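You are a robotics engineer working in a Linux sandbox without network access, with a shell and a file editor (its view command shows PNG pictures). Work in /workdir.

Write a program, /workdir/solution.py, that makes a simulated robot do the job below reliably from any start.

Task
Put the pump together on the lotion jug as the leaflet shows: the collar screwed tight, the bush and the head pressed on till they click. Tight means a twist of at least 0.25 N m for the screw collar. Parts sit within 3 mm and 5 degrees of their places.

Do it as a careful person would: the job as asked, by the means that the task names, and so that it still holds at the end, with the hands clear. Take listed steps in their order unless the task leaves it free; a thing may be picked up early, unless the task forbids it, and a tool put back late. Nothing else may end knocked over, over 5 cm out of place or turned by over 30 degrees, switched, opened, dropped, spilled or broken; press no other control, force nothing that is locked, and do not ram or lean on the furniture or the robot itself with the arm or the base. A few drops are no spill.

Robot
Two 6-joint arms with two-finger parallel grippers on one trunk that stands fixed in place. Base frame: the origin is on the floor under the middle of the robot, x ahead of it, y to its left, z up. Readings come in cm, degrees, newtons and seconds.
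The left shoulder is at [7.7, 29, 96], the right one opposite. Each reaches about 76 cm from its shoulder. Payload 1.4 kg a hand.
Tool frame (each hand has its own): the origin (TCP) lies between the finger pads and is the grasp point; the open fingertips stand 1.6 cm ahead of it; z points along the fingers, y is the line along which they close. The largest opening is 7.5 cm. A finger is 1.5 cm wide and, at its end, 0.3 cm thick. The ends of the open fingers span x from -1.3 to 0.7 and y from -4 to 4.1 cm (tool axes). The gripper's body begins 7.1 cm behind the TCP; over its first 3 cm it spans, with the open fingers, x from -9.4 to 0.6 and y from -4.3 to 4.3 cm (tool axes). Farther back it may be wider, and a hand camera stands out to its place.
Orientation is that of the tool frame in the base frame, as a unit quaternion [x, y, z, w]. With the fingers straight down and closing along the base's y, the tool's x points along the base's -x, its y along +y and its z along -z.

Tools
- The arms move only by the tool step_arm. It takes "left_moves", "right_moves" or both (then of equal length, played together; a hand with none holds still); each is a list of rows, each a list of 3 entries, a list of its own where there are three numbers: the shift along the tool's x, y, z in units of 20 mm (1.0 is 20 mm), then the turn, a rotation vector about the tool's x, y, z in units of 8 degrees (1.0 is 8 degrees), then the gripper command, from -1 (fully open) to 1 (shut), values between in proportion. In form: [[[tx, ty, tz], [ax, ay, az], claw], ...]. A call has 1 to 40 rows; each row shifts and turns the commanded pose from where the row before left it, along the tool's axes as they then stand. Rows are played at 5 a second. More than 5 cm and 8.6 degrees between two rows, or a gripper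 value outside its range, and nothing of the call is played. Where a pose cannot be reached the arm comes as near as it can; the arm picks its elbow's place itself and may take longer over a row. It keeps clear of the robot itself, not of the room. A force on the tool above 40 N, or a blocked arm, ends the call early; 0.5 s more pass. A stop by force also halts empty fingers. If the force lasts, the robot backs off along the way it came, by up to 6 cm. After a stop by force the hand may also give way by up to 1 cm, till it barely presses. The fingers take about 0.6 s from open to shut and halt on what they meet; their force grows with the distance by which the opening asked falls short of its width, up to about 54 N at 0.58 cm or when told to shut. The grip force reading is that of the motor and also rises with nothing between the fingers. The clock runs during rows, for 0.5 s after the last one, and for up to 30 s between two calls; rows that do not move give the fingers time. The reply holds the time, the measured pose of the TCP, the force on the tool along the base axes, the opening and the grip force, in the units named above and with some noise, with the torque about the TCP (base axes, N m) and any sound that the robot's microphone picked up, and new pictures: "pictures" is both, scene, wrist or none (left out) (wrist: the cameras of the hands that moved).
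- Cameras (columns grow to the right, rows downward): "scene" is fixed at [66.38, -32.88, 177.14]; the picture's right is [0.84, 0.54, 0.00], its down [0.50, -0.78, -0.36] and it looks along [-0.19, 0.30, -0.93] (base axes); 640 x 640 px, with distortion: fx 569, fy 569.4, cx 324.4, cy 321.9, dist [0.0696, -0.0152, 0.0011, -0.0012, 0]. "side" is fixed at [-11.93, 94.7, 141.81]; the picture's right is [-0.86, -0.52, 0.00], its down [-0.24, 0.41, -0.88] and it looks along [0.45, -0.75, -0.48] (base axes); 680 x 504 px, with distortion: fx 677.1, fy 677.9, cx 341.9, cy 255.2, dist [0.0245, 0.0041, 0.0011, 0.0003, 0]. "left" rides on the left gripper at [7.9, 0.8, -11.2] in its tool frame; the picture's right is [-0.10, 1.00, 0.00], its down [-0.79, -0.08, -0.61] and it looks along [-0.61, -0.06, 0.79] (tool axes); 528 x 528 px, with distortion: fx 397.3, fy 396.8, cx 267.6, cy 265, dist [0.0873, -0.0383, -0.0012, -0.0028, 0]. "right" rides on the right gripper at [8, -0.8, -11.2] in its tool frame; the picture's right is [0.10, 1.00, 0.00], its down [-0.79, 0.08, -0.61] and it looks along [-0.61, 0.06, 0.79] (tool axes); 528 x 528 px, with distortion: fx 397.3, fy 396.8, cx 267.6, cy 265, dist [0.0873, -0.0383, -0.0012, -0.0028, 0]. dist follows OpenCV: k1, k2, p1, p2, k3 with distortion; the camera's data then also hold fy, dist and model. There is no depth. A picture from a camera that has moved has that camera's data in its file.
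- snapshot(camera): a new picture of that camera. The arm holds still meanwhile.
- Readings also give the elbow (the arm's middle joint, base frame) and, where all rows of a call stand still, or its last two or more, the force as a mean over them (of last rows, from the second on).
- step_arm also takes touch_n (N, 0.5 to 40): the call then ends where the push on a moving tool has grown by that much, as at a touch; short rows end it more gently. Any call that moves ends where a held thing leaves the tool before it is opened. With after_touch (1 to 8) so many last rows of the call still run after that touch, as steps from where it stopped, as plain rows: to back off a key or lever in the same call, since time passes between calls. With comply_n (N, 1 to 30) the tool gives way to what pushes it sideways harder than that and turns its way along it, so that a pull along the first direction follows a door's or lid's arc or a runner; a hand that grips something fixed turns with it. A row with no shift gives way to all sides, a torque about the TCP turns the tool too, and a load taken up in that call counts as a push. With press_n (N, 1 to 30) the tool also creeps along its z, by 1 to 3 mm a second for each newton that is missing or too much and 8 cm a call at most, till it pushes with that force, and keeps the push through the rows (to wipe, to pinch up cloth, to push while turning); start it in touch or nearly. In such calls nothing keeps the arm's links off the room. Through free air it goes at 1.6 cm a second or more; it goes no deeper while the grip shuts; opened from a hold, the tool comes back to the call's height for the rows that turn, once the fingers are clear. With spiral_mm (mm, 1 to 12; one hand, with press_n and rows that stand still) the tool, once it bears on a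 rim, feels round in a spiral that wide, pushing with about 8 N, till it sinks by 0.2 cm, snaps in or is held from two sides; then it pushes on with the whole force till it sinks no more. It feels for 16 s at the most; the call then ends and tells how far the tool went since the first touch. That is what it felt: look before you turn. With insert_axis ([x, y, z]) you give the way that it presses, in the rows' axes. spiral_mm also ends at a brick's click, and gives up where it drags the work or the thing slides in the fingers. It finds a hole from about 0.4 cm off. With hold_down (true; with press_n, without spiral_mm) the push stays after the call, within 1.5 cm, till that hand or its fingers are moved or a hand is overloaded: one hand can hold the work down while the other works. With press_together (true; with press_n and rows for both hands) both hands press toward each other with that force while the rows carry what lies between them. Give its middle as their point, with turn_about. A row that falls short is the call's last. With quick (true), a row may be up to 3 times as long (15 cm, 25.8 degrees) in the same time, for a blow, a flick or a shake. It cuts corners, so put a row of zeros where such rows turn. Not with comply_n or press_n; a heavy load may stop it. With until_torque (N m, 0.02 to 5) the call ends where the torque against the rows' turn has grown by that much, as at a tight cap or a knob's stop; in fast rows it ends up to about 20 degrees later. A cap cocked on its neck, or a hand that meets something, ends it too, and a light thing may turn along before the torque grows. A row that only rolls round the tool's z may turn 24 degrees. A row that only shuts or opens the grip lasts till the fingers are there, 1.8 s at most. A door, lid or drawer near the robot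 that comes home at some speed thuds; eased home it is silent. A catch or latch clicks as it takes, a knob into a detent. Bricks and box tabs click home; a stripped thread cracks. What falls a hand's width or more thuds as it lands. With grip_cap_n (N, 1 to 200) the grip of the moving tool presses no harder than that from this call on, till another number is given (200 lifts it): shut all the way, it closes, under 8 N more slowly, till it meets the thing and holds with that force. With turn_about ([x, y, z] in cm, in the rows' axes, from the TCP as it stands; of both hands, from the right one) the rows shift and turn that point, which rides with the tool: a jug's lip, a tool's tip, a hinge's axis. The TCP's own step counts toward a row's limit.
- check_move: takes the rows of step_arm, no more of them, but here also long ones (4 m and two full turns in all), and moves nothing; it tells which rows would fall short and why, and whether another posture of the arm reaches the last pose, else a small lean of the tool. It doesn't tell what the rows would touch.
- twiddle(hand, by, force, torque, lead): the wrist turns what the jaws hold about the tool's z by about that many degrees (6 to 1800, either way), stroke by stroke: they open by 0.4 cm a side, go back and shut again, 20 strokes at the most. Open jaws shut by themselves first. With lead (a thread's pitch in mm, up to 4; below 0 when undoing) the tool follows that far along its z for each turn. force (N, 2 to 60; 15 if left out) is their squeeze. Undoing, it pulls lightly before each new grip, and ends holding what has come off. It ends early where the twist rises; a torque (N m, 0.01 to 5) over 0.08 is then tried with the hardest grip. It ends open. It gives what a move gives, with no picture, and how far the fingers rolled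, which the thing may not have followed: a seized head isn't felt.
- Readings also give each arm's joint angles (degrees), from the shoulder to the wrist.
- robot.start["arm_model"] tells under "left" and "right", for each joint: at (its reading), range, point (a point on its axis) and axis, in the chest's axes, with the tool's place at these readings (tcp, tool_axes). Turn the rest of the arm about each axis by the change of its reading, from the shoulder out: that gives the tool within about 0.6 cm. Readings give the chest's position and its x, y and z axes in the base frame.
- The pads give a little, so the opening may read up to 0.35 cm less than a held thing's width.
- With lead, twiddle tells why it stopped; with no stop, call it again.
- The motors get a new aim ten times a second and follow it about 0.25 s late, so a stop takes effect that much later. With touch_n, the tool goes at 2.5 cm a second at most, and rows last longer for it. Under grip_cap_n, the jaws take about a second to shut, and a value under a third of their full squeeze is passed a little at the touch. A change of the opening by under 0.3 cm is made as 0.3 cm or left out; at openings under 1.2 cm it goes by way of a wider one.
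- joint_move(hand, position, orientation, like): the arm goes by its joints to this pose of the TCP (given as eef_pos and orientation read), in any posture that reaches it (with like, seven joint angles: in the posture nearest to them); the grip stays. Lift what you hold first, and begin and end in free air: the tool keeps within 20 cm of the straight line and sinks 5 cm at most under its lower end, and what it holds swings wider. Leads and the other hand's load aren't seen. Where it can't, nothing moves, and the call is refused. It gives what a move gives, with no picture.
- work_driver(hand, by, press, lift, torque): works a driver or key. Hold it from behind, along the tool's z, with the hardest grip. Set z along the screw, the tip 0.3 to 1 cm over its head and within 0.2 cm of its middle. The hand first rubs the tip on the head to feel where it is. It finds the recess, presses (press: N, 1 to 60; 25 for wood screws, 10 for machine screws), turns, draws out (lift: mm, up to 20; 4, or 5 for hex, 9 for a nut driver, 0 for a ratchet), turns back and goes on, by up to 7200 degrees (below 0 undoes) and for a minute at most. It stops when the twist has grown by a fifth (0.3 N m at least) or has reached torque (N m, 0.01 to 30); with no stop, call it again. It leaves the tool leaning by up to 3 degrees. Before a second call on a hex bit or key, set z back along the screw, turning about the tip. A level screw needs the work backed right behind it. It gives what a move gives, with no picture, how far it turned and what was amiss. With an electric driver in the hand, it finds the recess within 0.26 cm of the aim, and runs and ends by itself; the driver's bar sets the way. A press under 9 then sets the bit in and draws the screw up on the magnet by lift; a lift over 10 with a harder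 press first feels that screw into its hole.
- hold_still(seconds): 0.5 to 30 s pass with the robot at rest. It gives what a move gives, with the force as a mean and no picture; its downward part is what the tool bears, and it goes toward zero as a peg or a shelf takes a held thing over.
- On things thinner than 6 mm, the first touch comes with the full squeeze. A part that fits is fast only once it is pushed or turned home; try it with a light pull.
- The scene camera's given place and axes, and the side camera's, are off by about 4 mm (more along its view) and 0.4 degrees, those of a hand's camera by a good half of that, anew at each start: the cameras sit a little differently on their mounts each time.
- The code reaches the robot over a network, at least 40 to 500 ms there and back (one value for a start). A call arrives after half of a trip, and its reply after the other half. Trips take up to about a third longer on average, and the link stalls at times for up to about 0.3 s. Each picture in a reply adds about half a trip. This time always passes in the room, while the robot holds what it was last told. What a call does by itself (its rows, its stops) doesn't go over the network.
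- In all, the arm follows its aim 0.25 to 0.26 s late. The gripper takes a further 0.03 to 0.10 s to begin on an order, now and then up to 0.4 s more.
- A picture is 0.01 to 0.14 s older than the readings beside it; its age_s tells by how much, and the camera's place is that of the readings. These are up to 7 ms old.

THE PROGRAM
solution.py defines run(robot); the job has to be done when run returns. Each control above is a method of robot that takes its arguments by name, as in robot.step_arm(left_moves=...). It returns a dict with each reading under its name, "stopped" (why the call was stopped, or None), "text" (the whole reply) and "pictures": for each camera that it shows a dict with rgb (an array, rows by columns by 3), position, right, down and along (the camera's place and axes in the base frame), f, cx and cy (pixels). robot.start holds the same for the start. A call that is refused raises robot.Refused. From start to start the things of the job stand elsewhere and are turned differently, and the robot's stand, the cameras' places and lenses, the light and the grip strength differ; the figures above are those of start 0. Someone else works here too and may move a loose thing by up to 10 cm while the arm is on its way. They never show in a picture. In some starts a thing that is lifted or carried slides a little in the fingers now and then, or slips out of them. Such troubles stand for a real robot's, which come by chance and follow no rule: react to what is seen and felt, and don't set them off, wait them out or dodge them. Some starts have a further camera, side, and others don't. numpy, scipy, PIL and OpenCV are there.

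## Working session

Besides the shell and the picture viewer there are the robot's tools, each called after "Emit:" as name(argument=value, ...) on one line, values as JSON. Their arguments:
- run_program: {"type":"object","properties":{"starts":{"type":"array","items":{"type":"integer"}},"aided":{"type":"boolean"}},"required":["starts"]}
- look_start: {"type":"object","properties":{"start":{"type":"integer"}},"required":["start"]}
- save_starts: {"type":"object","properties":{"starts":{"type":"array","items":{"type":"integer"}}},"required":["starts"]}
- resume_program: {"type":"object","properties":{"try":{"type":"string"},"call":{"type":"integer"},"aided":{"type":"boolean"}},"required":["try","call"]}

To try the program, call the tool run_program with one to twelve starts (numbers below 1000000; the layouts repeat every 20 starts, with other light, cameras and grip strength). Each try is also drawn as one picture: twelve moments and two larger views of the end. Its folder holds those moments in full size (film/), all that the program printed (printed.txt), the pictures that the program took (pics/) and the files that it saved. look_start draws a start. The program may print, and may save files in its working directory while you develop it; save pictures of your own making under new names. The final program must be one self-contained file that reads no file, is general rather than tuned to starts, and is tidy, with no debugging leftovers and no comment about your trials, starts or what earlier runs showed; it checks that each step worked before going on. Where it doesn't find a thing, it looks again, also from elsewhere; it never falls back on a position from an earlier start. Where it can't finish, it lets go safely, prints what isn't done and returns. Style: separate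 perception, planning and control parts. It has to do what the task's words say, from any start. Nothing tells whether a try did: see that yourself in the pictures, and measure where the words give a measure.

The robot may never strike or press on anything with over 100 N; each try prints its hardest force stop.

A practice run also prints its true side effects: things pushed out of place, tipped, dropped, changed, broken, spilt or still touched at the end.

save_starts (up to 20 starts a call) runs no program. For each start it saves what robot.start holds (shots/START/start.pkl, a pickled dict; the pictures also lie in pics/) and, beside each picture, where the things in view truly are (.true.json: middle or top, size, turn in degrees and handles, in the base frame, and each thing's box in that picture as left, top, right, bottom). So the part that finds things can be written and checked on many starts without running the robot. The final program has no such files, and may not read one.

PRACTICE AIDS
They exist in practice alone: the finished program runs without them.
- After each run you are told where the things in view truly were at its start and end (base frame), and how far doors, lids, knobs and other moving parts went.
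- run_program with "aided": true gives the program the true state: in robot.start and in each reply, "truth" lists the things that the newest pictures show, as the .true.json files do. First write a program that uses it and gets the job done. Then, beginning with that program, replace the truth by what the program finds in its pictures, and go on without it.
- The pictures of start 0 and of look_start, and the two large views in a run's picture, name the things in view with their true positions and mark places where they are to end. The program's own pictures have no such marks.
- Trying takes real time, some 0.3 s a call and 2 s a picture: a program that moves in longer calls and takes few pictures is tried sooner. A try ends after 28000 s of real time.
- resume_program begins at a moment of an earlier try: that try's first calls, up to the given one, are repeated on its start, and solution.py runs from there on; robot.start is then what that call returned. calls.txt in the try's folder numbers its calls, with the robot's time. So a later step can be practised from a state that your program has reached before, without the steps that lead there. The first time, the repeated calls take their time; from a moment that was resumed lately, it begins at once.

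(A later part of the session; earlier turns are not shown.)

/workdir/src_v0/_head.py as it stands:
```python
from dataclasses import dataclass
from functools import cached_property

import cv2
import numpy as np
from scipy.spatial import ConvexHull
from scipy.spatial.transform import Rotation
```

```bash
cd /workdir && cat src/_head.py src/a_geometry.py src/b_parts.py src/c_kinematics.py
```

```text
from contextlib import suppress
from dataclasses import dataclass
from functools import cache, cached_property
from itertools import product

import cv2
import numpy as np
from scipy.spatial import ConvexHull
from scipy.spatial.transform import Rotation
# ======================================================================================
# Geometry: frames and solids (lengths in cm, angles in radians unless named otherwise)
# ======================================================================================

UP = np.array([0.0, 0.0, 1.0])
DEG = np.pi / 180


def unit(v):
    v = np.asarray(v, float)
    return v / np.maximum(np.linalg.norm(v, axis=-1, keepdims=True), 1e-12)


def size(v):
    return float(np.linalg.norm(v))


def skew(v):
    return np.array([[0, -v[2], v[1]], [v[2], 0, -v[0]], [-v[1], v[0], 0.0]])


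def rot(vector):
    return cv2.Rodrigues(np.asarray(vector, float))[0]


def rot_vector(R):
    return Rotation.from_matrix(R[:3, :3]).as_rotvec()


def rot_between(a, b):
    """The smallest rotation that takes direction a to direction b."""
    a, b = unit(a), unit(b)
    axis = np.cross(a, b)
    if np.linalg.norm(axis) < 1e-9:
        axis = np.cross(a, [0.6, 0.8, 0.01])
    return rot(unit(axis) * angle_between(a, b))


def angle_between(a, b):
    return float(np.arccos(np.clip(unit(a) @ unit(b), -1, 1)))


def wrap(angle):
    return (angle + np.pi) % (2 * np.pi) - np.pi


def heading(v):
    return float(np.arctan2(v[1], v[0]))


def turn_onto(axis, a, b):
    """The angle about an axis that brings a nearest to b."""
    flat = np.sum(a * b, -1) - np.sum(a * axis, -1) * np.sum(b * axis, -1)
    return np.arctan2(np.sum(np.cross(a, b) * axis, -1), flat)


def turns(axis, angles):
    """A stack of rotations about one axis."""
    cross, angles = skew(axis), np.asarray(angles)[..., None, None]
    return np.eye(3) + np.sin(angles) * cross + (1 - np.cos(angles)) * (cross @ cross)


def frame(p=(0, 0, 0), R=None):
    T = np.eye(4)
    T[:3, 3] = p
    if R is not None:
        T[:3, :3] = R
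    return T


def spin(angle, axis=UP):
    return frame(R=rot(np.asarray(axis) * angle))


def inv(T):
    return frame(-T[:3, :3].T @ T[:3, 3], T[:3, :3].T)


def apply(T, points):
    return np.asarray(points) @ T[:3, :3].T + T[:3, 3]


def nudge(T, step):
    """T shifted by step[:3] and turned by step[3:] about its own origin, in its parent's axes."""
    return frame(T[:3, 3] + step[:3], rot(step[3:]) @ T[:3, :3])


def gap(A, B):
    """The step that nudges A onto B."""
    return np.r_[B[:3, 3] - A[:3, 3], rot_vector(B[:3, :3] @ A[:3, :3].T)]


def carry(origin, point):
    """The matrix that turns a step about one origin into the same step about another point."""
    matrix = np.eye(6)
    matrix[:3, 3:] = -skew(np.subtract(point, origin))
    return matrix


def both(T):
    """The matrix that takes a step from T's axes to its parent's."""
    matrix = np.zeros((6, 6))
    matrix[:3, :3] = matrix[3:, 3:] = T[:3, :3]
    return matrix


def spread(shift, turn_degrees):
    """A covariance of steps, from standard deviations for all axes or for each."""
    return np.diag(np.r_[np.broadcast_to(shift, 3), np.broadcast_to(turn_degrees, 3) * DEG] ** 2)


def restated(covariance, T):
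    """A covariance in T's axes, restated in its parent's."""
    return both(T) @ covariance @ both(T).T


def along(a, b, spacing):
    """Shares of the way from a to b, about a spacing apart."""
    n = max(1, int(round(np.linalg.norm(np.subtract(b, a)) / spacing)))
    return (np.arange(n) + 0.5) / n


class Lathe:
    """A turned solid, from an anticlockwise (radius, height) profile; a slot may open toward +x."""

    SIDES, CELL, MARGIN = 48, 0.02, 0.6

    def __init__(self, profile, place=None, slot=0.0):
        self.profile = np.array(profile, float)
        self.place = np.eye(4) if place is None else place
        self.back, self.slot = inv(self.place), slot
        r, z = self.profile.T
        self.centre = apply(self.place, [0, 0, (z.min() + z.max()) / 2])
        self.radius = float(np.hypot(r, z - (z.min() + z.max()) / 2).max())
        self.low = np.array([0.0, z.min() - self.MARGIN])
        self.high = np.array([r.max(), z.max()]) + self.MARGIN
        self.field = self._distance_field()
        self.angles = np.linspace(slot, 2 * np.pi - slot, self.SIDES + 1)

    def _distance_field(self):
        r, z = (np.arange(a, b + self.CELL, self.CELL) for a, b in zip(self.low, self.high))
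        grid = np.stack(np.meshgrid(r + 1e-4, z + 1e-4, indexing="ij"), -1)
        nearest, inside = np.full(grid.shape[:2], np.inf), np.zeros(grid.shape[:2], bool)
        for a, b in zip(self.profile, np.roll(self.profile, -1, 0)):
            if a[0] == b[0] == 0:
                continue
            share = np.clip((grid - a) @ (b - a) / ((b - a) @ (b - a)), 0, 1)
            nearest = np.minimum(nearest, np.linalg.norm(grid - a - share[..., None] * (b - a), axis=-1))
            if a[1] != b[1]:
                across = a[0] + (grid[..., 1] - a[1]) * (b[0] - a[0]) / (b[1] - a[1])
                inside ^= ((a[1] > grid[..., 1]) != (b[1] > grid[..., 1])) & (grid[..., 0] < across)
        return np.where(inside, -nearest, nearest)

    def distance(self, points):
        p = apply(self.back, points)
        r, z = np.hypot(p[..., 0], p[..., 1]), p[..., 2]
        rc, zc = np.minimum(r, self.high[0]), np.clip(z, self.low[1], self.high[1])
        d = self.field[(rc / self.CELL + 0.5).astype(int), ((zc - self.low[1]) / self.CELL + 0.5).astype(int)]
        d = d + np.hypot(r - rc, z - zc)
        if self.slot:
            d = np.maximum(d, p[..., 0] * np.sin(self.slot) - np.abs(p[..., 1]) * np.cos(self.slot))
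        return d

    def blocks(self, points, eye):
        """Which of the points the solid hides from the eye."""
        length = np.linalg.norm(eye - points, axis=1)
        ways = (eye - points) / length[:, None]
        middle = np.sum((self.centre - points) * ways, 1)
        square = self.radius ** 2 - np.sum((self.centre - points) ** 2, 1) + middle ** 2
        half = np.sqrt(np.maximum(square, 0))
        first, last = np.maximum(middle - half, 0), np.minimum(middle + half, length)
        hidden = np.zeros(len(points), bool)
        live = np.flatnonzero(first < last)
        at = first[live]
        while len(live):
            d = self.distance(points[live] + ways[live] * at[:, None])
            hidden[live[d < -0.025]] = True
            at = at + np.maximum(d, 0.07)
            go_on = (d >= -0.025) & (at < last[live])
            live, at = live[go_on], at[go_on]
        return hidden

    def _turned(self, rz, angles):
        return np.column_stack([rz[0] * np.cos(angles), rz[0] * np.sin(angles), np.full(len(angles), rz[1])])

    def _sides(self):
        ends = np.roll(self.profile, -1, 0)
        return self.profile, ends, unit((ends - self.profile) @ [[0, -1], [1, 0]])

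    def edges(self, spacing):
        """Rows of point, tangent and the two normals that meet there."""
        starts, ends, normals = self._sides()
        rows, half = [], (self.angles[1] - self.angles[0]) / 2
        for i, (a, b, n) in enumerate(zip(starts, ends, normals)):
            if a[0] > 0:
                span = self.angles[-1] - self.angles[0]
                t = self.angles[0] + span * along(0, span * a[0], spacing)
                rows.append([self._turned(a, t), self._turned((1, 0), t + np.pi / 2),
                             self._turned(normals[i - 1], t), self._turned(n, t)])
            if abs(n[0]) < 0.05 or a[0] == b[0] == 0:
                continue
            t = self.angles if self.slot else self.angles[1:]
            before, after = self._turned(n, t - half), self._turned(n, t + half)
            if self.slot:
                before[0], after[-1] = self._turned((1, 0), t[[0, -1]] + [-np.pi / 2, np.pi / 2])
            for share in along(a, b, spacing):
                rows.append([self._turned(a + share * (b - a), t), self._turned(unit(b - a), t), before, after])
        rows = np.concatenate([np.stack(row, 1) for row in rows]) @ self.place[:3, :3].T
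        rows[:, 0] += self.place[:3, 3]
        return rows

    def skin(self, spacing):
        """Rows of surface point and normal."""
        rows, span = [], self.angles[-1] - self.angles[0]
        for a, b, n in zip(*self._sides()):
            for share in along(a, b, spacing) if a[0] + b[0] > 0 else []:
                rz = a + share * (b - a)
                t = self.angles[0] + span * along(0, span * rz[0], spacing)
                rows.append(np.stack([self._turned(rz, t), self._turned(n, t)], 1))
        rows = np.concatenate(rows) @ self.place[:3, :3].T
        rows[:, 0] += self.place[:3, 3]
        return rows

    def corners(self):
        return apply(self.place, np.concatenate([self._turned(rz, self.angles[::2]) for rz in self.profile]))


class Coil(Lathe):
    """A spring: a cylinder to the touch, a thin wire to the eye."""

    def __init__(self, radius, length, wire, coils, end_coils):
        r, z = radius + wire / 2, (length + wire) / 2
        super().__init__([(0, -z), (r, -z), (r, z), (0, z)])
        t = np.linspace(0, coils, 640)
        height = np.interp(t, [0, end_coils, coils - end_coils, coils], np.array([-1, -0.975, 0.975, 1]) * length / 2)
        self.wire = np.column_stack([radius * np.cos(2 * np.pi * t), radius * np.sin(2 * np.pi * t), height])

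    def edges(self, spacing):
        outward = unit(self.wire * [1, 1, 0])
        return np.stack([self.wire, unit(np.gradient(self.wire, axis=0)), outward, -outward], 1)


class Hull:
    """The convex solid spanned by some points."""

    def __init__(self, points):
        self.hull = ConvexHull(np.array(points, float))
        self.planes = np.unique(self.hull.equations.round(5), axis=0)
        self.centre = (self.hull.min_bound + self.hull.max_bound) / 2
        self.radius = float(np.linalg.norm(self.hull.points - self.centre, axis=1).max())

    def distance(self, points):
        return (points @ self.planes[:, :3].T + self.planes[:, 3]).max(-1)

    def blocks(self, points, eye):
        here = points @ self.planes[:, :3].T + self.planes[:, 3] + 0.02
        there = self.planes[:, :3] @ eye + self.planes[:, 3] + 0.02
        cut = here / np.where(np.abs(here - there) < 1e-9, 1e-9, here - there)
        enter, leave = np.where(here > 0, cut, 0).max(1), np.where(there > 0, cut, 1).min(1)
        return (enter < leave) & ~((here > 0) & (there > 0)).any(1)

    def edges(self, spacing):
        rows, normals = [], self.hull.equations[:, :3]
        for i, (corners, others) in enumerate(zip(self.hull.simplices, self.hull.neighbors)):
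            for k, j in enumerate(others):
                if j > i and normals[i] @ normals[j] < 0.99999:
                    a, b = self.hull.points[np.delete(corners, k)]
                    rows += [[a + s * (b - a), unit(b - a), normals[i], normals[j]] for s in along(a, b, spacing)]
        return np.array(rows)

    def skin(self, spacing):
        rows, random = [], np.random.default_rng(0)
        for corners, plane in zip(self.hull.points[self.hull.simplices], self.hull.equations):
            area = np.linalg.norm(np.cross(corners[1] - corners[0], corners[2] - corners[0])) / 2
            count = int(area / spacing ** 2 + random.random())
            rows += [[p, plane[:3]] for p in random.dirichlet([1, 1, 1], count) @ corners]
        return np.array(rows).reshape(-1, 2, 3)

    def corners(self):
        return self.hull.points[self.hull.vertices]


def box(xs, ys, zs):
    return Hull([(x, y, z) for x in xs for y in ys for z in zs])


def rod(radius, a, b):
    length = np.linalg.norm(np.subtract(b, a))
    return Lathe([(0, 0), (radius, 0), (radius, length), (0, length)], frame(a, rot_between(UP, np.subtract(b, a))))


def sphere(radius):
    t = np.linspace(0, np.pi, 25)
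    return Lathe(np.column_stack([np.sin(t).round(9), -np.cos(t)]) * radius)


class Shape:
    """A union of solids, with its edges and its skin sampled."""

    def __init__(self, solids, spacing=0.12, skin_spacing=0.3):
        self.solids, self.spacing, self.see_through = solids, spacing, isinstance(solids[0], Coil)
        self.edges = np.concatenate([self._outside(solid, solid.edges(spacing)) for solid in solids])
        self.creased = np.sum(self.edges[:, 2] * self.edges[:, 3], 1) < np.cos(28 * DEG)
        self.skin = np.concatenate([self._outside(solid, solid.skin(skin_spacing)) for solid in solids])
        self.corners = np.concatenate([solid.corners() for solid in solids])
        self.centre = (self.corners.min(0) + self.corners.max(0)) / 2
        self.radius = float(np.linalg.norm(self.corners - self.centre, axis=1).max())

    def _outside(self, owner, rows):
        for solid in self.solids:
            if solid is not owner:
                rows = rows[solid.distance(rows[:, 0]) > -0.03]
        return rows

    def distance(self, points):
        return np.min([solid.distance(points) for solid in self.solids], axis=0)

    def blocks(self, points, eye):
        hidden = np.zeros(len(points), bool)
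        ways = points - eye
        for solid in self.solids:
            share = np.clip(ways @ (solid.centre - eye) / np.sum(ways ** 2, 1), 0, 1)
            near = ~hidden & (np.linalg.norm(eye + share[:, None] * ways - solid.centre, axis=1) < solid.radius)
            if near.any():
                hidden[near] = solid.blocks(points[near], eye)
        return hidden

    def outline(self, eye):
        """The edges that face the eye as a rim or a crease, and which of them are rims."""
        to_eye = eye - self.edges[:, 0]
        first, second = (np.einsum("ij,ij->i", to_eye, self.edges[:, k]) > 0 for k in (2, 3))
        rim = first != second
        chosen = np.flatnonzero(rim | (first & self.creased))
        return chosen, rim[chosen]
# ======================================================================================
# Geometry: the pump's parts, the things around them, and the hand
# ======================================================================================

TABLE = 74.0
BOARD_THICKNESS = 0.8
NECK_HEIGHT = 12.6


def tube(inner, outer, height, x=0.0, y=0.0):
    return Lathe([(inner, 0), (outer, 0), (outer, height), (inner, height)], frame([x, y, 0]))


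def rounded_square(half, corner, z):
    t = np.linspace(0, np.pi / 2, 7)
    arc = half - corner + corner * np.column_stack([np.cos(t), np.sin(t)])
    return [(sx * x, sy * y, z) for x, y in arc for sx in (1, -1) for sy in (1, -1)]


def board(*fixtures):
    return Shape([box((-12.75, 12.75), (-12.75, 12.75), (-BOARD_THICKNESS, 0)), *fixtures], 0.2, 1.0)


BOARDS = ("left board", "right board")
FURNITURE = {
    "holder": Shape([box((-7.48, 7.48), (-7.48, 7.48), (0, 3))], 0.2, 1.0),
    "left board": board(tube(0.53, 1.05, 3.4, 6, -6), tube(1.4, 1.88, 0.47, 6, 5), tube(0, 0.79, 1.1, -4, 8),
                        tube(0.39, 0.7, 0.6, -8, 1), box((-9.2, -4.8), (-8.56, -8.04), (0, 0.8)),
                        box((-9.2, -4.8), (-5.96, -5.44), (0, 0.8))),
    "right board": board(tube(0, 0.84, 1.1, 7, -5.5), tube(0.32, 0.64, 0.6, -8, -0.5)),
    "leaflet": Shape([Hull([(x, y, z) for x, z in ((-9.65, 0), (9.65, 0), (3.8, 26.5)) for y in (-21, 21)])], 0.4, 3.0),
    "jug": Shape([Lathe([(1.73, -2.5), (2.13, -2.5), (2.13, -2.29), (2.6, -2.29), (2.6, -1.93), (2.13, -1.93),
                         (2.13, 0), (1.73, 0)]),
                  Hull(rounded_square(5.18, 2.25, -11.5) + rounded_square(5.18, 2.25, -4.0)
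                       + rounded_square(5.06, 2.25, -3.1) + rounded_square(2.8, 2.7, -2.4))], 0.12, 0.6),
}


# Ranges of tint: the logarithms of red over green, of blue over green, and of brightness.
PAINTS = {
    "red": ((0.3, 1.3), (-0.28, 0.05), (-1.6, 0.3)),
    "orange": ((0.2, 1.0), (-1.5, -0.3), (-1.8, 0.4)),
    "blue": ((-0.9, -0.08), (0.22, 1.1), (-1.5, 0.2)),
    "teal": ((-1.3, -0.3), (-0.16, 0.12), (-2.0, 0.2)),
    "white": ((-0.03, 0.08), (-0.09, 0.04), (-0.5, 1.0)),
    "grey": ((-0.035, 0.06), (-0.06, 0.04), (-1.1, 0.25)),
    "steel": ((-0.045, 0.1), (-0.12, 0.03), (-1.2, 0.8)),
    "black": ((-0.05, 0.08), (-0.07, 0.05), (-3.0, -0.65)),
}
TABLE_COLOUR, BOARD_COLOUR = np.array([0.86, 1.0, 0.91]), np.array([0.61, 0.68, 0.73])
UPRIGHT, UPSIDE_DOWN, LYING = (0, 0, -1), (0, 0, 1), (1, 0, 0)


@dataclass(frozen=True)
class Part:
    """A part in its own frame: z is up once it is fitted, and x is its front, if it has one."""
    shape: Shape
    paint: str
    rests: tuple                # the directions that can point down while it lies loose
    onto: str                   # the thing that centres it
    seat: float                 # height of its origin above the jug's rim, once fitted
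    meets: float                # height above its seat at which it meets what is fitted already
    let_go: tuple               # heights above its seat at which the fingers may let go, the best first
    grips: tuple                # (height, width) where the pads may take it, the best first
    form: str = "round"         # "round", "ball", or "keyed" where its front has to face the label
    reversible: bool = False    # either end may be up
    squeeze: float = 30.0       # N
    waits: float = 0.0          # height above its seat at which it rests until it is pressed or screwed home
    wall: float = 0.0           # where it is to be taken by its wall: how far that is from its axis
    play: float = 0.09          # how far off the axis it may come down
    pressed_at: float = None    # where it is to be pressed home: the opening between the fingertips that press
    flange: tuple = ()          # (height, radius down to which the fingertips may reach, thickness)
    sunk: bool = False          # it is out of sight once fitted
    sway: float = 180.0         # how far round from its front or back the fingers may come, in degrees


PARTS = {
    "gasket": Part(
        Shape([Lathe([(1.69, -0.15), (2.2, -0.15), (2.2, 0.15), (1.69, 0.15)])], 0.08, 0.2),
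        paint="red", rests=(UPRIGHT,),
        onto="jug", seat=0.15, meets=0.0, let_go=(0.4, 0.55, 0.7), grips=((0.0, 0.6),), reversible=True, squeeze=12.0, wall=1.9, play=0.13),
    "barrel": Part(
        Shape([Lathe([(0, -6.05), (0.39, -6.05), (0.5, -5.94), (0.5, -2.12), (1.6, -1.14), (1.6, 4.75), (2.2, 4.75),
                      (2.2, 5.05), (1.6, 5.05), (1.6, 6.05), (1.45, 6.05), (1.35, 5.95), (1.35, -0.9), (0, -2.0)])]),
        paint="white", rests=((1, 0, -0.1), UPRIGHT, UPSIDE_DOWN),
        onto="jug", seat=-4.45, meets=6.3, let_go=(2.8, 3.4, 4.0, 4.6), grips=((3.2, 3.2), (2.2, 3.2), (0.5, 3.2), (-4.0, 1.0)),
        flange=(4.9, 1.77, 0.3), play=0.16),
    "steel ball": Part(
        Shape([sphere(0.7)], 0.06, 0.15),
        paint="steel", rests=(UPRIGHT,),
        onto="barrel", seat=-5.4, meets=7.0, let_go=(7.9, 8.2), grips=((0.0, 1.4),), form="ball", squeeze=12.0, sunk=True, play=0.2),
    "spring": Part(
        Shape([Coil(1.16, 4.34, 0.16, 9, 0.75)]),
        paint="steel", rests=(UPRIGHT, LYING),
        onto="barrel", seat=-3.2, meets=7.05, let_go=(4.8, 5.3, 5.8), grips=((1.2, 2.5),), reversible=True, squeeze=12.0, sunk=True, play=0.11),
    "piston": Part(
        Shape([Lathe([(0, -3.5), (1.1, -3.5), (1.3, -3.3), (1.3, -2.37), (1.19, -2.25), (0.9, -2.25), (0.9, 3.5),
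                      (0.65, 3.5), (0.65, 1.5), (0, 1.5)])]),
        paint="grey", rests=(UPRIGHT, (1, 0, 0.07), UPSIDE_DOWN),
        onto="barrel", seat=2.5, meets=2.6, let_go=(0.2, 0.7), grips=((1.6, 1.8), (0.4, 1.8))),
    "bush": Part(
        Shape([Lathe([(0.95, -0.9), (1.22, -0.9), (1.3, -0.82), (1.3, -0.07), (1.59, -0.07), (1.59, 0.82),
                      (1.51, 0.9), (0.95, 0.9)])], 0.08, 0.2),
        paint="teal", rests=(UPRIGHT, UPSIDE_DOWN, (1, 0, -0.39), LYING),
        onto="piston", seat=1.67, meets=5.2, let_go=(0.7, 1.2, 2.0), grips=((0.42, 3.2),), waits=0.17, pressed_at=2.15),
    "collar": Part(
        Shape([Lathe([(2.3, -1.15), (2.7, -1.15), (2.7, 1.03), (2.58, 1.15), (1.65, 1.15), (1.65, 0.9), (2.3, 0.9)])]),
        paint="black", rests=(UPRIGHT, UPSIDE_DOWN, LYING),
        onto="barrel", seat=-0.25, meets=2.0, let_go=(1.0,), grips=((0.1, 5.4),), waits=0.95, play=0.11),
    "blue ball": Part(
        Shape([sphere(0.6)], 0.06, 0.15),
        paint="blue", rests=(UPRIGHT,),
        onto="piston", seat=5.2, meets=0.8, let_go=(1.4, 1.55, 1.7), grips=((0.0, 1.2),), form="ball", squeeze=12.0, play=0.13),
    "clip": Part(
        Shape([Lathe([(0.955, -0.98), (1.28, -0.98), (1.28, 0.98), (0.955, 0.98)], slot=0.8),
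               box((-2.37, -1.1), (-0.125, 0.125), (-0.98, 0.98))], 0.08, 0.2),
        paint="orange", rests=(UPRIGHT, (-0.49, 0.87, 0), (1, 0, 0)),
        onto="piston", seat=3.55, meets=3.45, let_go=(0.15, 0.6), grips=((0.2, 2.56),), form="keyed", reversible=True, sway=31.0),
    "head": Part(
        Shape([Lathe([(0.93, -1.4), (1.25, -1.4), (1.25, 0.3), (1.88, 0.3), (1.88, 1.19), (1.2, 1.37), (0, 1.45),
                      (0, 0.1), (0.93, 0.1)]),
               rod(0.42, (1.5, 0, 0.81), (4.56, 0, 0.68)), rod(0.42, (4.46, 0, 0.78), (5.2, 0, -0.29))]),
        paint="black", rests=(UPRIGHT, (0.07, 0, 1), (0.23, 0.91, -0.35), (0.23, -0.91, -0.35), (0.29, 0.85, 0.4), (0.29, -0.85, 0.4)),
        onto="piston", seat=6.12, meets=1.3, let_go=(0.7,), grips=((0.75, 3.76), (-0.65, 2.5)), form="keyed", waits=0.6, pressed_at=0.0),
}
SHAPES = {**FURNITURE, **{name: part.shape for name, part in PARTS.items()}}
PAINTED = {"leaflet": "white", **{name: part.paint for name, part in PARTS.items()}}


def finger(side):
    """One finger in the tool's frame, with its pad in the plane y = 0."""
    tip = [(0.67, 0, 1.46), (0.67, 0.27, 1.46), (-0.41, 0, 1.46), (-0.41, 0.27, 1.46), (-1.55, 0.01, 0.3)]
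    middle = [(0.67, 0.03, -1), (0.57, 0.77, -1), (-2.5, 0.03, -1), (-1.9, 0.6, -1)]
    root = [(0.67, 0.33, -6.1), (0.7, 2.32, -5.1), (0.7, 2.32, -6.1), (-6.8, 0.33, -6.1), (-4.5, 2.2, -6.1)]
    return Shape([Hull(np.array(points) * [1, side, 1]) for points in (tip + middle, middle + root)], 0.1, 0.35)


SIDES = (1, -1)
FINGERS = [finger(side) for side in SIDES]
PALM = Shape([box((-9.5, 0.75), (-5.6, 5.6), (-10.0, -6.6)), box((-9.5, -3.5), (-5.6, 5.6), (-6.7, -4.8)),
              rod(3.6, (-4.4, 0, -10), (-4.4, 0, -23))], 1.0, 1.5)
CAMERA_BODY = Shape([box((-1.6, 1.6), (-1.6, 1.6), (-3.4, -0.1))], 1.0, 1.0)
LIMB = Shape([rod(4.2, (0, 0, -2), (0, 0, 28))], 2.0, 3.0)
WIDEST, FINGERTIP = 7.5, 1.46
# ======================================================================================
# Geometry: the arms
# ======================================================================================

HANDS = ("left", "right")
JOINTS = [0, 1, 3, 4, 5, 6]
ACROSS = np.array([0.0, 1.0, 0.0])


def other(hand):
    return HANDS[hand == "left"]


def tool_pose(reply, hand):
    return frame(reply[hand + "_eef_pos"], Rotation.from_quat(reply[hand + "_orientation"]).as_matrix())


def joint_angles(reply, hand):
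    return np.array(reply[hand + "_joint angles"], float)[JOINTS] * DEG


def pointing(azimuth, lean):
    """The tool's frame with the fingers down, swung toward the azimuth by the lean."""
    return spin(azimuth) @ spin(-lean, ACROSS) @ np.diag([-1.0, 1, -1, 1])


class Chain:
    """An arm's kinematics as its motors know them: a yaw, three pitches, a sway and a roll."""

    def __init__(self, model, chest):
        self.zero = np.array(model["at"])[JOINTS] * DEG
        self.limits = np.array(model["range"])[JOINTS].T * DEG
        self.points = apply(chest, np.array(model["point"])[JOINTS])
        self.axes = unit(np.array(model["axis"])[JOINTS]) @ chest[:3, :3].T
        self.tool = chest @ frame(model["tcp"], Rotation.from_matrix(np.array(model["tool_axes"]).T).as_matrix())
        self.base = self.points[0]
        self.cross = np.array([skew(axis) for axis in self.axes])
        self.cross2 = self.cross @ self.cross
        self.plane = frame(self.base, rot(UP * turn_onto(UP, ACROSS, self.axes[1])))
        reach = np.linalg.lstsq(self.axes[4:].T * [1, -1], self.points[5] - self.points[4], rcond=None)[0]
        self.wrist = self.points[4] + reach[0] * self.axes[4]

    def links(self, q):
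        """The tool's pose, and a point on and the direction of each joint's axis."""
        angle = (q - self.zero)[:, None, None]
        steps = np.tile(np.eye(4), (6, 1, 1))
        steps[:, :3, :3] += np.sin(angle) * self.cross + (1 - np.cos(angle)) * self.cross2
        steps[:, :3, 3] = self.points - np.einsum("nij,nj->ni", steps[:, :3, :3], self.points)
        for i in range(1, 6):
            steps[i] = steps[i - 1] @ steps[i]
        rotations = steps[:, :3, :3]
        return (steps[5] @ self.tool, np.einsum("nij,nj->ni", rotations, self.points) + steps[:, :3, 3],
                np.einsum("nij,nj->ni", rotations, self.axes))

    def pose(self, q):
        return self.links(q)[0]

    def jacobian(self, q):
        pose, points, axes = self.links(q)
        return np.hstack([np.cross(axes, pose[:3, 3] - points), axes]).T

    def solve(self, poses, offsets=0.0):
        """Joint angles for one pose or a stack of them, and the angle left to the nearest limit."""
        moved = inv(self.plane) @ poses @ inv(self.tool)
        wrist = moved[..., :3, :3] @ self.wrist + moved[..., :3, 3]
        yaw = np.arctan2(wrist[..., 1], wrist[..., 0])
        turned = turns(UP, -yaw) @ moved[..., :3, :3] @ self.plane[:3, :3]
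        sway_axis, roll_axis = self.axes[4:] @ self.plane[:3, :3]
        aim = turned @ roll_axis
        sway = np.arcsin(np.clip(aim[..., 1], -1, 1)) - np.arcsin(roll_axis[1])
        sway = sway * np.sign(np.cross(sway_axis, roll_axis)[1])
        pitch = turn_onto(ACROSS, turns(sway_axis, sway) @ roll_axis, aim)
        rest = turns(sway_axis, -sway) @ turns(ACROSS, -pitch) @ turned
        roll = turn_onto(roll_axis, sway_axis, rest @ sway_axis)

        spots = apply(inv(self.plane), [*self.points[1:4], self.wrist]) @ [1, 0, -1j]
        upper, fore, last = np.diff(spots)
        span = np.hypot(wrist[..., 0], wrist[..., 1]) - 1j * wrist[..., 2] - spots[0] - last * np.exp(1j * pitch)
        cosine = (np.abs(span) ** 2 - abs(upper) ** 2 - abs(fore) ** 2) / (2 * abs(upper * fore))
        bend = np.arccos(np.clip(cosine, -1, 1))
        elbow = bend - np.angle(fore / upper)
        shoulder = np.angle(span / (upper + fore * np.exp(1j * elbow)))
        changes = [yaw * self.axes[0, 2], shoulder, elbow, pitch - shoulder - elbow, sway, roll]
        q = wrap(self.zero + np.stack(changes, -1) - offsets)
        room = np.minimum(q - self.limits[0], self.limits[1] - q).min(-1)
        return q, np.minimum(room, np.where(cosine < 1, bend, 1 - cosine) - 12 * DEG)
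```

```bash
cd /workdir && cat src/d_view.py src/e_belief.py
```

```text
# ======================================================================================
# Perception 1: pictures, and fitting a shape's outline to them
# ======================================================================================

BINS = 8


class Picture:
    """One picture with its lens. Points are given in the camera's frame."""

    def __init__(self, data):
        self.rgb = np.ascontiguousarray(data["rgb"])
        self.focal = np.array([data["f"], data.get("fy", data["f"])], float)
        self.middle = np.array([data["cx"], data["cy"]], float)
        self.dist = np.array(data.get("dist", np.zeros(5)), float)
        self.size = np.array(self.rgb.shape[1::-1])
        axes = np.column_stack([data["right"], data["down"], data["along"]])
        self.told_pose = frame(data["position"], Rotation.from_matrix(axes).as_matrix())

    @cached_property
    def edges(self):
        return Relief.of_edges(self.rgb)

    @cached_property
    def wires(self):
        return Relief.of_wires(self.rgb)

    def project(self, points):
        xy = np.clip(points[..., :2] / np.maximum(points[..., 2:], 0.1), -1.1, 1.1)
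        x, y = xy[..., 0], xy[..., 1]
        k1, k2, p1, p2, k3 = self.dist
        r2 = x * x + y * y
        radial = 1 + r2 * (k1 + r2 * (k2 + r2 * k3))
        bent = [x * radial + 2 * p1 * x * y + p2 * (r2 + 2 * x * x),
                y * radial + 2 * p2 * x * y + p1 * (r2 + 2 * y * y)]
        return np.stack(bent, -1) * self.focal + self.middle

    def rays(self, pixels):
        K = np.array([[self.focal[0], 0, self.middle[0]], [0, self.focal[1], self.middle[1]], [0, 0, 1]])
        xy = cv2.undistortPoints(np.array(pixels, float).reshape(-1, 1, 2), K, self.dist)[:, 0]
        return np.column_stack([xy, np.ones(len(xy))])

    def holds(self, pixels, border=2):
        return np.all((pixels >= border) & (pixels <= self.size - 1 - border), axis=-1)

    def flow(self, points, origin):
        """How the points' pixels move with a step (shift, turn about origin) of their body."""
        to_pixel = np.zeros((len(points), 2, 3))
        to_pixel[:, 0, 0] = to_pixel[:, 1, 1] = 1
        to_pixel[:, :, 2] = -points[:, :2] / points[:, 2:]
        to_pixel *= (self.focal / points[:, 2:])[:, :, None]
        return np.concatenate([to_pixel, np.cross((points - origin)[:, None], to_pixel)], 2)


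def sample(image, pixels, method=cv2.INTER_LINEAR):
    pixels = np.asarray(pixels, np.float32)
    flat = pixels.reshape(-1, 2)
    rows = np.resize(flat, (len(flat) // 512 + 1, 512, 2))
    values = cv2.remap(image, rows, None, method, borderMode=cv2.BORDER_REPLICATE)
    return values.reshape(-1, *image.shape[2:])[:len(flat)].reshape(pixels.shape[:-1] + image.shape[2:])


def direction_bin(normals):
    return np.round(np.arctan2(normals[:, 1], normals[:, 0]) / np.pi * BINS).astype(int) % BINS


class Relief:
    """For each pixel, how strongly and in which direction a line passes: xx, xy and yy of a tensor."""

    def __init__(self, tensor):
        self.tensor = np.dstack(tensor).astype(np.float32)
        self.floor = max(1.6, 1.6 * float(np.sqrt(np.median(self.tensor[::4, ::4, 0]))))
        self.nearness = {}

    @classmethod
    def of_edges(cls, rgb):
        soft = cv2.GaussianBlur(rgb.astype(np.float32), (0, 0), 0.6)
        gx, gy = (cv2.Scharr(soft, cv2.CV_32F, dx, 1 - dx, scale=1 / 32) for dx in (1, 0))
        return cls([np.einsum("ijk,ijk->ij", a, b) for a, b in ((gx, gx), (gx, gy), (gy, gy))])

    @classmethod
    def of_wires(cls, rgb):
        soft = cv2.GaussianBlur(np.sqrt(rgb[..., 0].astype(np.float32)), (0, 0), 0.9)
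        xx, xy, yy = (cv2.Sobel(soft, cv2.CV_32F, dx, 2 - dx, scale=-12) for dx in (2, 1, 0))
        split = np.hypot(xx - yy, 2 * xy) + 1e-6
        power = np.maximum(xx + yy + split, 0) ** 2 / 8
        return cls([power * (1 + (xx - yy) / split), power * 2 * xy / split, power * (1 - (xx - yy) / split)])

    def peaks(self, pixels, normals, reach):
        """Offsets and worth of the clearest lines across each pixel, within reach."""
        offsets = np.arange(-reach - 1, reach + 1.01, 0.5)
        spots = (pixels[:, None, None] + normals[:, None, None] * offsets[:, None, None]
                 + (normals @ [[0, 1], [-1, 0]])[:, None, None] * np.array([-1.5, 0, 1.5])[:, None])
        xx, xy, yy = sample(self.tensor, spots, cv2.INTER_CUBIC).mean(2).transpose(2, 0, 1)
        c, s = normals[:, :1], normals[:, 1:]
        power = c * c * xx + 2 * c * s * xy + s * s * yy
        across, lengthwise = np.sqrt(np.maximum(power, 0)), np.sqrt(np.maximum(xx + yy - power, 0))
        before, here, after = across[:, :-2], across[:, 1:-1], across[:, 2:]
        clear = np.maximum(here - 1.3 * lengthwise[:, 1:-1], 0)
        worth = np.where((here > before) & (here >= after), clear ** 2 / (clear ** 2 + (2 * self.floor) ** 2), 0)
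        worth *= np.minimum(1, 0.5 + here / np.maximum(here.max(1, keepdims=True), 1e-6))
        exact = offsets[1:-1] + 0.25 * (after - before) / np.maximum(2 * here - before - after, 1e-6)
        best = np.argsort(-worth, 1)[:, :4]
        return np.take_along_axis(np.clip(exact, -99, 99), best, 1), np.take_along_axis(worth, best, 1)

    def near_line(self, blur):
        """For each of some directions, how near (0 to 255) each pixel is to a line that lies across it."""
        if not self.nearness:
            xx, xy, yy = cv2.split(cv2.blur(self.tensor, (3, 3)))
            self.nearness[0] = []
            for angle in np.arange(BINS) * np.pi / BINS:
                c, s = np.float32(np.cos(angle)), np.float32(np.sin(angle))
                across = c * c * xx + 2 * c * s * xy + s * s * yy
                clear = np.maximum(across - 4 * (xx + yy - across), 0)
                self.nearness[0].append((255 * clear / (clear + np.float32(2.5 * self.floor) ** 2)).astype(np.uint8))
        if blur not in self.nearness:
            disc = cv2.getStructuringElement(cv2.MORPH_ELLIPSE, (2 * blur - 1,) * 2)
            self.nearness[blur] = np.array([cv2.GaussianBlur(cv2.dilate(layer, disc), (0, 0), 0.7 * blur)
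                                            for layer in self.nearness[0]])
        return self.nearness[blur]


class Outline:
    """The visible edge points of a shape that stands at a pose in the camera's frame."""

    def __init__(self, picture, shape, pose, hidden=None, most=320):
        eye = inv(pose)[:3, 3]
        chosen, rim = shape.outline(eye)
        points = apply(pose, shape.edges[chosen, 0])
        seen = (points[:, 2] > 3) & picture.holds(picture.project(points))
        chosen, rim, points = chosen[seen], rim[seen], points[seen]
        spacing = shape.spacing * picture.focal[0] / np.median(points[:, 2]) if len(points) else 1
        count = min(int(len(points) * min(1, spacing / 2)), 2 * most)
        keep = np.random.default_rng(0).permutation(len(points))[:count]
        keep = keep if shape.see_through else keep[~shape.blocks(shape.edges[chosen[keep], 0], eye)]
        unhidden = len(keep)
        keep = keep[~hidden(points[keep])] if hidden else keep
        self.share_seen, self.share_framed = len(keep) / max(unhidden, 1), seen.mean()
        keep = keep[:most]
        self.picture, self.index = picture, chosen[keep]
        self.points, self.tangents = shape.edges[self.index, 0], shape.edges[self.index, 1]
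        self.rim = rim[keep]
        self.weights = np.where(self.rim, 1.0, 0.6)

    def __len__(self):
        return len(self.points)

    def seen_at(self, pose):
        """Pixels, their normals, and their flow with a step of the pose."""
        points = apply(pose, self.points)
        flow = self.picture.flow(points, pose[:3, 3])
        tangents = unit(np.einsum("nij,nj->ni", flow[:, :, :3], self.tangents @ pose[:3, :3].T))
        return self.picture.project(points), tangents @ [[0, -1], [1, 0]], flow


def silhouette(shape, pose):
    """Points in the camera's frame whose pixels a shape covers, and points whose pixels lie just around it."""
    centre, back, step = apply(pose, shape.centre), inv(pose), (shape.radius + 0.5) / 13
    grid = np.stack(np.meshgrid(np.arange(-13, 14), np.arange(-13, 14), 0), -1).reshape(-1, 3) * step
    grid = grid @ rot_between(UP, centre).T + centre
    covered = shape.blocks(apply(back, 2 * grid), back[:3, 3])
    away = cv2.distanceTransform((~covered).astype(np.uint8).reshape(27, 27), cv2.DIST_L2, 3).ravel() * step
    return grid[covered], grid[(away > 0.2) & (away < 0.5 + step)]


@dataclass
class Fit:
    """A pose in the camera's frame, and what the picture says about steps from it."""
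    pose: np.ndarray
    support: float = 0.0
    count: int = 0
    share_seen: float = 0.0
    share_framed: float = 0.0
    surprise: float = 0.0
    information: np.ndarray = None
    pull: np.ndarray = None


class Fitter:
    """Fits one shape to one picture, given a guess of its pose and that guess's covariance."""

    def __init__(self, picture, relief, shape, guess, covariance, hidden):
        self.picture, self.relief, self.shape, self.hidden = picture, relief, shape, hidden
        self.guess, self.covariance = guess, covariance + 1e-10 * np.eye(6)

    def outline(self, pose):
        return Outline(self.picture, self.shape, pose, self.hidden)

    def best(self, tries=3):
        outline = self.outline(self.guess)
        if len(outline) < 8:
            return Fit(self.guess)
        fits = [self.settle(start, reach) for start, reach in self.starts(outline, tries)]
        return max(fits, key=lambda fit: fit.support - 0.004 * fit.surprise)

    def starts(self, outline, tries):
        """Promising poses, from a random search over what the covariance allows."""
        pixels, normals, flow = (a[:110] for a in outline.seen_at(self.guess))
        weights = outline.weights[:110] / outline.weights[:110].sum()
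        root = np.linalg.cholesky(self.covariance)
        sway = np.einsum("ni,nij->nj", normals, flow) @ root
        _, sizes, modes = np.linalg.svd(sway / np.sqrt(len(sway)), full_matrices=False)
        if sizes[0] < 1.2:
            return [(self.guess, 3)]
        sizes, modes = sizes[sizes > 0.4], modes[sizes > 0.4]
        moves = (flow @ root @ modes.T).reshape(-1, len(modes)).T.astype(np.float32)
        layer, random = direction_bin(normals), np.random.default_rng(0)
        count = int(np.clip(500 * np.prod(np.maximum(sizes / 6, 1)), 900, 8000))
        draws = np.vstack([np.zeros(len(modes)), random.normal(size=(count, len(modes))) * 1.4])
        for blur in [b for b in (8, 4, 2) if b < 0.6 * sizes[0]] + [1]:
            spots = pixels + (draws.astype(np.float32) @ moves).reshape(len(draws), -1, 2)
            spots = np.clip(spots + 0.5, 0, self.picture.size - 1).astype(np.int32)
            score = self.relief.near_line(blur)[layer, spots[..., 1], spots[..., 0]] @ weights / 255
            ranked = draws[np.argsort(0.004 * np.sum(draws ** 2, 1) - score)]
            leaders = distinct(ranked[:150], sizes, 1.5 * blur + 1, 10)
            jitter = random.normal(size=(len(leaders), 70, len(modes))) * np.minimum(0.6 * blur / sizes, 0.7)
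            jitter[:, 0] = 0
            draws = (leaders[:, None] + jitter).reshape(-1, len(modes))
        return [(nudge(self.guess, root @ modes.T @ draw), 4) for draw in leaders[:tries]]

    def settle(self, pose, reach):
        """Robust least squares between the outline and the nearest clear edges."""
        stiffness = np.linalg.inv(self.covariance)
        fit = Fit(pose)
        for stage, width in enumerate((reach / 2, 1.0, 0.7)):
            if stage < 2:
                outline = self.outline(pose)
            if len(outline) < 8:
                return fit
            pixels, normals, flow = outline.seen_at(pose)
            offsets, worth = self.relief.peaks(pixels, normals, int(np.ceil(2 * width)) + 1)
            worth = worth * self.picture.holds(pixels)[:, None]
            J = np.einsum("ni,nij->nj", normals, flow)
            rows, prior, step = np.arange(len(J)), gap(pose, self.guess), np.zeros(6)
            for _ in range(5):
                match = worth / (1 + ((offsets - (J @ step)[:, None]) / width) ** 2) ** 2
                nearest = match.argmax(1)
                weights = match[rows, nearest] * outline.weights / (1.2 * width) ** 2
                information, pull = (J.T * weights) @ J, (J.T * weights) @ offsets[rows, nearest]
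                step = np.linalg.solve(information + stiffness, pull + stiffness @ prior)
            pose = nudge(pose, step)
        misses = offsets - (J @ step)[:, None]
        hits = (np.minimum(1, 1.5 * worth) * np.exp(-(misses / 1.2) ** 4)).max(1)
        off = gap(self.guess, pose)
        return Fit(pose, float(np.average(hits, weights=outline.weights)), len(outline), outline.share_seen,
                   outline.share_framed, float(off @ stiffness @ off), information, pull - information @ step)


def distinct(ranked, scales, apart, most):
    """The first rows that lie apart from all those before them."""
    chosen, free = [], np.ones(len(ranked), bool)
    while free.any() and len(chosen) < most:
        chosen.append(ranked[free.argmax()])
        free &= np.linalg.norm((ranked - chosen[-1]) * scales, axis=1) > apart
    return np.array(chosen)
# ======================================================================================
# Perception 2: one Kalman filter over the arms' errors, the cameras and all things
# ======================================================================================

class ArmErrors:
    """How a tool's true pose differs from its reading.

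    The values are: the base's shift (3) and turn (3), the joints' offsets (6), the sag of elbow and
    wrist and the sway's gain (3), the links' lengths (3), and the joints' present play (6).
    """

    PLAY = np.array([0.15, 0.08, 0.07, 0.12, 0.08, 0.08]) * DEG
    SIGMA = np.r_[0.7, 0.5, 0.3, np.array([0.4, 0.5, 0.6, 0.05, 0.5, 0.2, 2.3, 2.3, 2.3, 0.2, 0.35, 0.15]) * DEG,
                  0.09, 0.09, 0.09, PLAY]
    USUAL = np.r_[0, 0, 0, np.array([0, -0.9, 0, 0, 0.7, 0, 0, 0, 0, 0.1, 0.75, -0.27]) * DEG, np.zeros(9)]

    def __init__(self, chain, reading):
        self.chain, self.values = chain, self.USUAL.copy()
        self.read(reading)

    def read(self, reading):
        self.reading, self.q = reading, self.chain.solve(reading)[0]
        tool, points, axes = self.chain.links(self.q)
        palm = apply(tool, [-3, 0, -9])
        loads = [0.8 * (points[3] - points[2]) / 2 + 0.5 * (points[4] - points[2]) + 0.6 * (palm - points[2]),
                 0.5 * (points[4] - points[3]) + 0.6 * (palm - points[3])]
        self.loading = np.zeros((6, 3))
        self.loading[[2, 3, 4], [0, 1, 2]] = [*(np.cross(loads, -UP) @ axes[2] / 20), self.q[4] - np.pi / 2]
        self.lengths = unit(np.diff(points[1:5], axis=0)).T

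    def base(self):
        return nudge(frame(self.chain.base), self.values[:6]) @ frame(-self.chain.base)

    def offsets(self):
        return self.values[6:12] + self.loading @ self.values[12:15] + self.values[18:]

    def locate(self):
        """The true pose, and how it moves with the values."""
        q = self.q + self.offsets()
        pose = self.base() @ self.chain.pose(q) @ inv(self.chain.pose(self.q)) @ self.reading
        pose[:3, 3] += self.lengths @ self.values[15:18]
        J = self.chain.jacobian(q)
        stretch = np.vstack([self.lengths, np.zeros((3, 3))])
        return pose, np.hstack([carry(self.chain.base, pose[:3, 3]), J, J @ self.loading, stretch, J])

    def pose_at(self, q):
        return self.base() @ self.chain.pose(q + self.offsets())

    def solve(self, poses):
        """Joint readings at which the tool truly has these poses, and the angle left to a limit."""
        return self.chain.solve(inv(self.base()) @ poses, self.offsets())


class Belief:
    """Poses, each relative to a parent (None is the base), with one covariance over all their steps."""

    def __init__(self):
        self.arms, self.poses, self.parents, self.slots = {}, {}, {}, {}
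        self.covariance = np.zeros((0, 0))

    def _reset(self, name, block):
        if name not in self.slots:
            self.slots[name] = slice(len(self.covariance), len(self.covariance) + len(block))
            self.covariance = np.pad(self.covariance, (0, len(block)))
        slot = self.slots[name]
        self.covariance[slot] = self.covariance[:, slot] = 0
        self.covariance[slot, slot] = block

    def add_arm(self, hand, arm):
        self.arms[hand] = arm
        self._reset(hand, np.diag(arm.SIGMA ** 2))

    def put(self, name, pose, covariance, parent=None):
        """Starts afresh with a pose; the covariance is in the thing's own axes."""
        self.poses[name], self.parents[name] = pose, parent
        self._reset(name, restated(covariance, pose))

    def forget(self, name):
        self.poses.pop(name, None)
        self.parents.pop(name, None)

    def loosen(self, name, covariance):
        """Allows for the thing having moved; the covariance is in its own axes."""
        self.covariance[self.slots[name], self.slots[name]] += restated(covariance, self.poses[name])

    def distrust(self, hand):
        """Allows for what was learnt about an arm being wrong."""
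        self.covariance[self.slots[hand], self.slots[hand]] += np.diag(ArmErrors.SIGMA ** 2)

    def saved(self):
        return dict(self.poses), self.covariance.copy(), {hand: arm.values.copy() for hand, arm in self.arms.items()}

    def restore(self, saved):
        self.poses, self.covariance = dict(saved[0]), saved[1].copy()
        for hand, values in saved[2].items():
            self.arms[hand].values = values.copy()

    def arm_moved(self, hand, travel):
        """Once the arm has moved, each joint rests anywhere in its play."""
        arm, slot = self.arms[hand], self.slots[hand]
        kept, play = np.exp(-(travel + 0.15 * travel.max()) / (3 * arm.PLAY)), np.arange(slot.stop - 6, slot.stop)
        arm.values[-6:] *= kept
        self.covariance[play] *= kept[:, None]
        self.covariance[:, play] *= kept
        self.covariance[play, play] += (1 - kept ** 2) * arm.PLAY ** 2

    def locate(self, name):
        """The pose in the base frame, and how it moves with the whole state."""
        J = np.zeros((6, len(self.covariance)))
        if name is None:
            return np.eye(4), J
        if name in self.arms:
            pose, J[:, self.slots[name]] = self.arms[name].locate()
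            return pose, J
        parent, J = self.locate(self.parents[name])
        pose = parent @ self.poses[name]
        J = carry(parent[:3, 3], pose[:3, 3]) @ J
        J[:, self.slots[name]] += both(parent)
        return pose, J

    def pose(self, name):
        return self.locate(name)[0]

    def between(self, viewer, name):
        """The pose in the viewer's frame, and how it moves with the whole state."""
        (A, JA), (B, JB) = self.locate(viewer), self.locate(name)
        return inv(A) @ B, both(A).T @ (JB - carry(A[:3, 3], B[:3, 3]) @ JA)

    def doubt(self, viewer, name):
        J = self.between(viewer, name)[1]
        return J @ self.covariance @ J.T

    def attach(self, name, parent):
        """From now on the thing moves with this parent."""
        pose, J = self.between(parent, name)
        change = np.eye(len(self.covariance))
        change[self.slots[name]] = J
        self.covariance = change @ self.covariance @ change.T
        self.poses[name], self.parents[name] = pose, parent

    def correct(self, J, misses, noise):
        reach = self.covariance @ J.T
        gain = np.linalg.solve(J @ reach + noise, reach.T).T
        step = gain @ misses
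        self.covariance -= gain @ reach.T
        self.covariance = (self.covariance + self.covariance.T) / 2
        for hand, arm in self.arms.items():
            arm.values += step[self.slots[hand]]
        for name, pose in self.poses.items():
            self.poses[name] = nudge(pose, step[self.slots[name]])

    def constrain(self, viewer, name, rule, sigma):
        """Takes in that rule(pose in the viewer's frame) is zero, within sigma."""
        pose, J = self.between(viewer, name)
        value = np.atleast_1d(rule(pose))
        slopes = np.array([(np.atleast_1d(rule(nudge(pose, step))) - value) / 1e-4 for step in np.eye(6) * 1e-4])
        self.correct(slopes.T @ J, -value, np.diag(np.broadcast_to(sigma, value.shape) ** 2))

    def absorb(self, camera, name, fit, nuisance):
        """Takes in a fit; the nuisance is the covariance of the errors that it cannot know of."""
        pose, J = self.between(camera, name)
        sizes, axes = np.linalg.eigh(fit.information * 0.3)
        sizes, axes = sizes[sizes > 1], axes[:, sizes > 1]
        H = (axes * np.sqrt(sizes)).T
        misses = H @ gap(pose, fit.pose) + axes.T @ fit.pull * 0.3 / np.sqrt(sizes)
        self.correct(H @ J, misses, np.eye(len(H)) + H @ nuisance @ H.T)
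```

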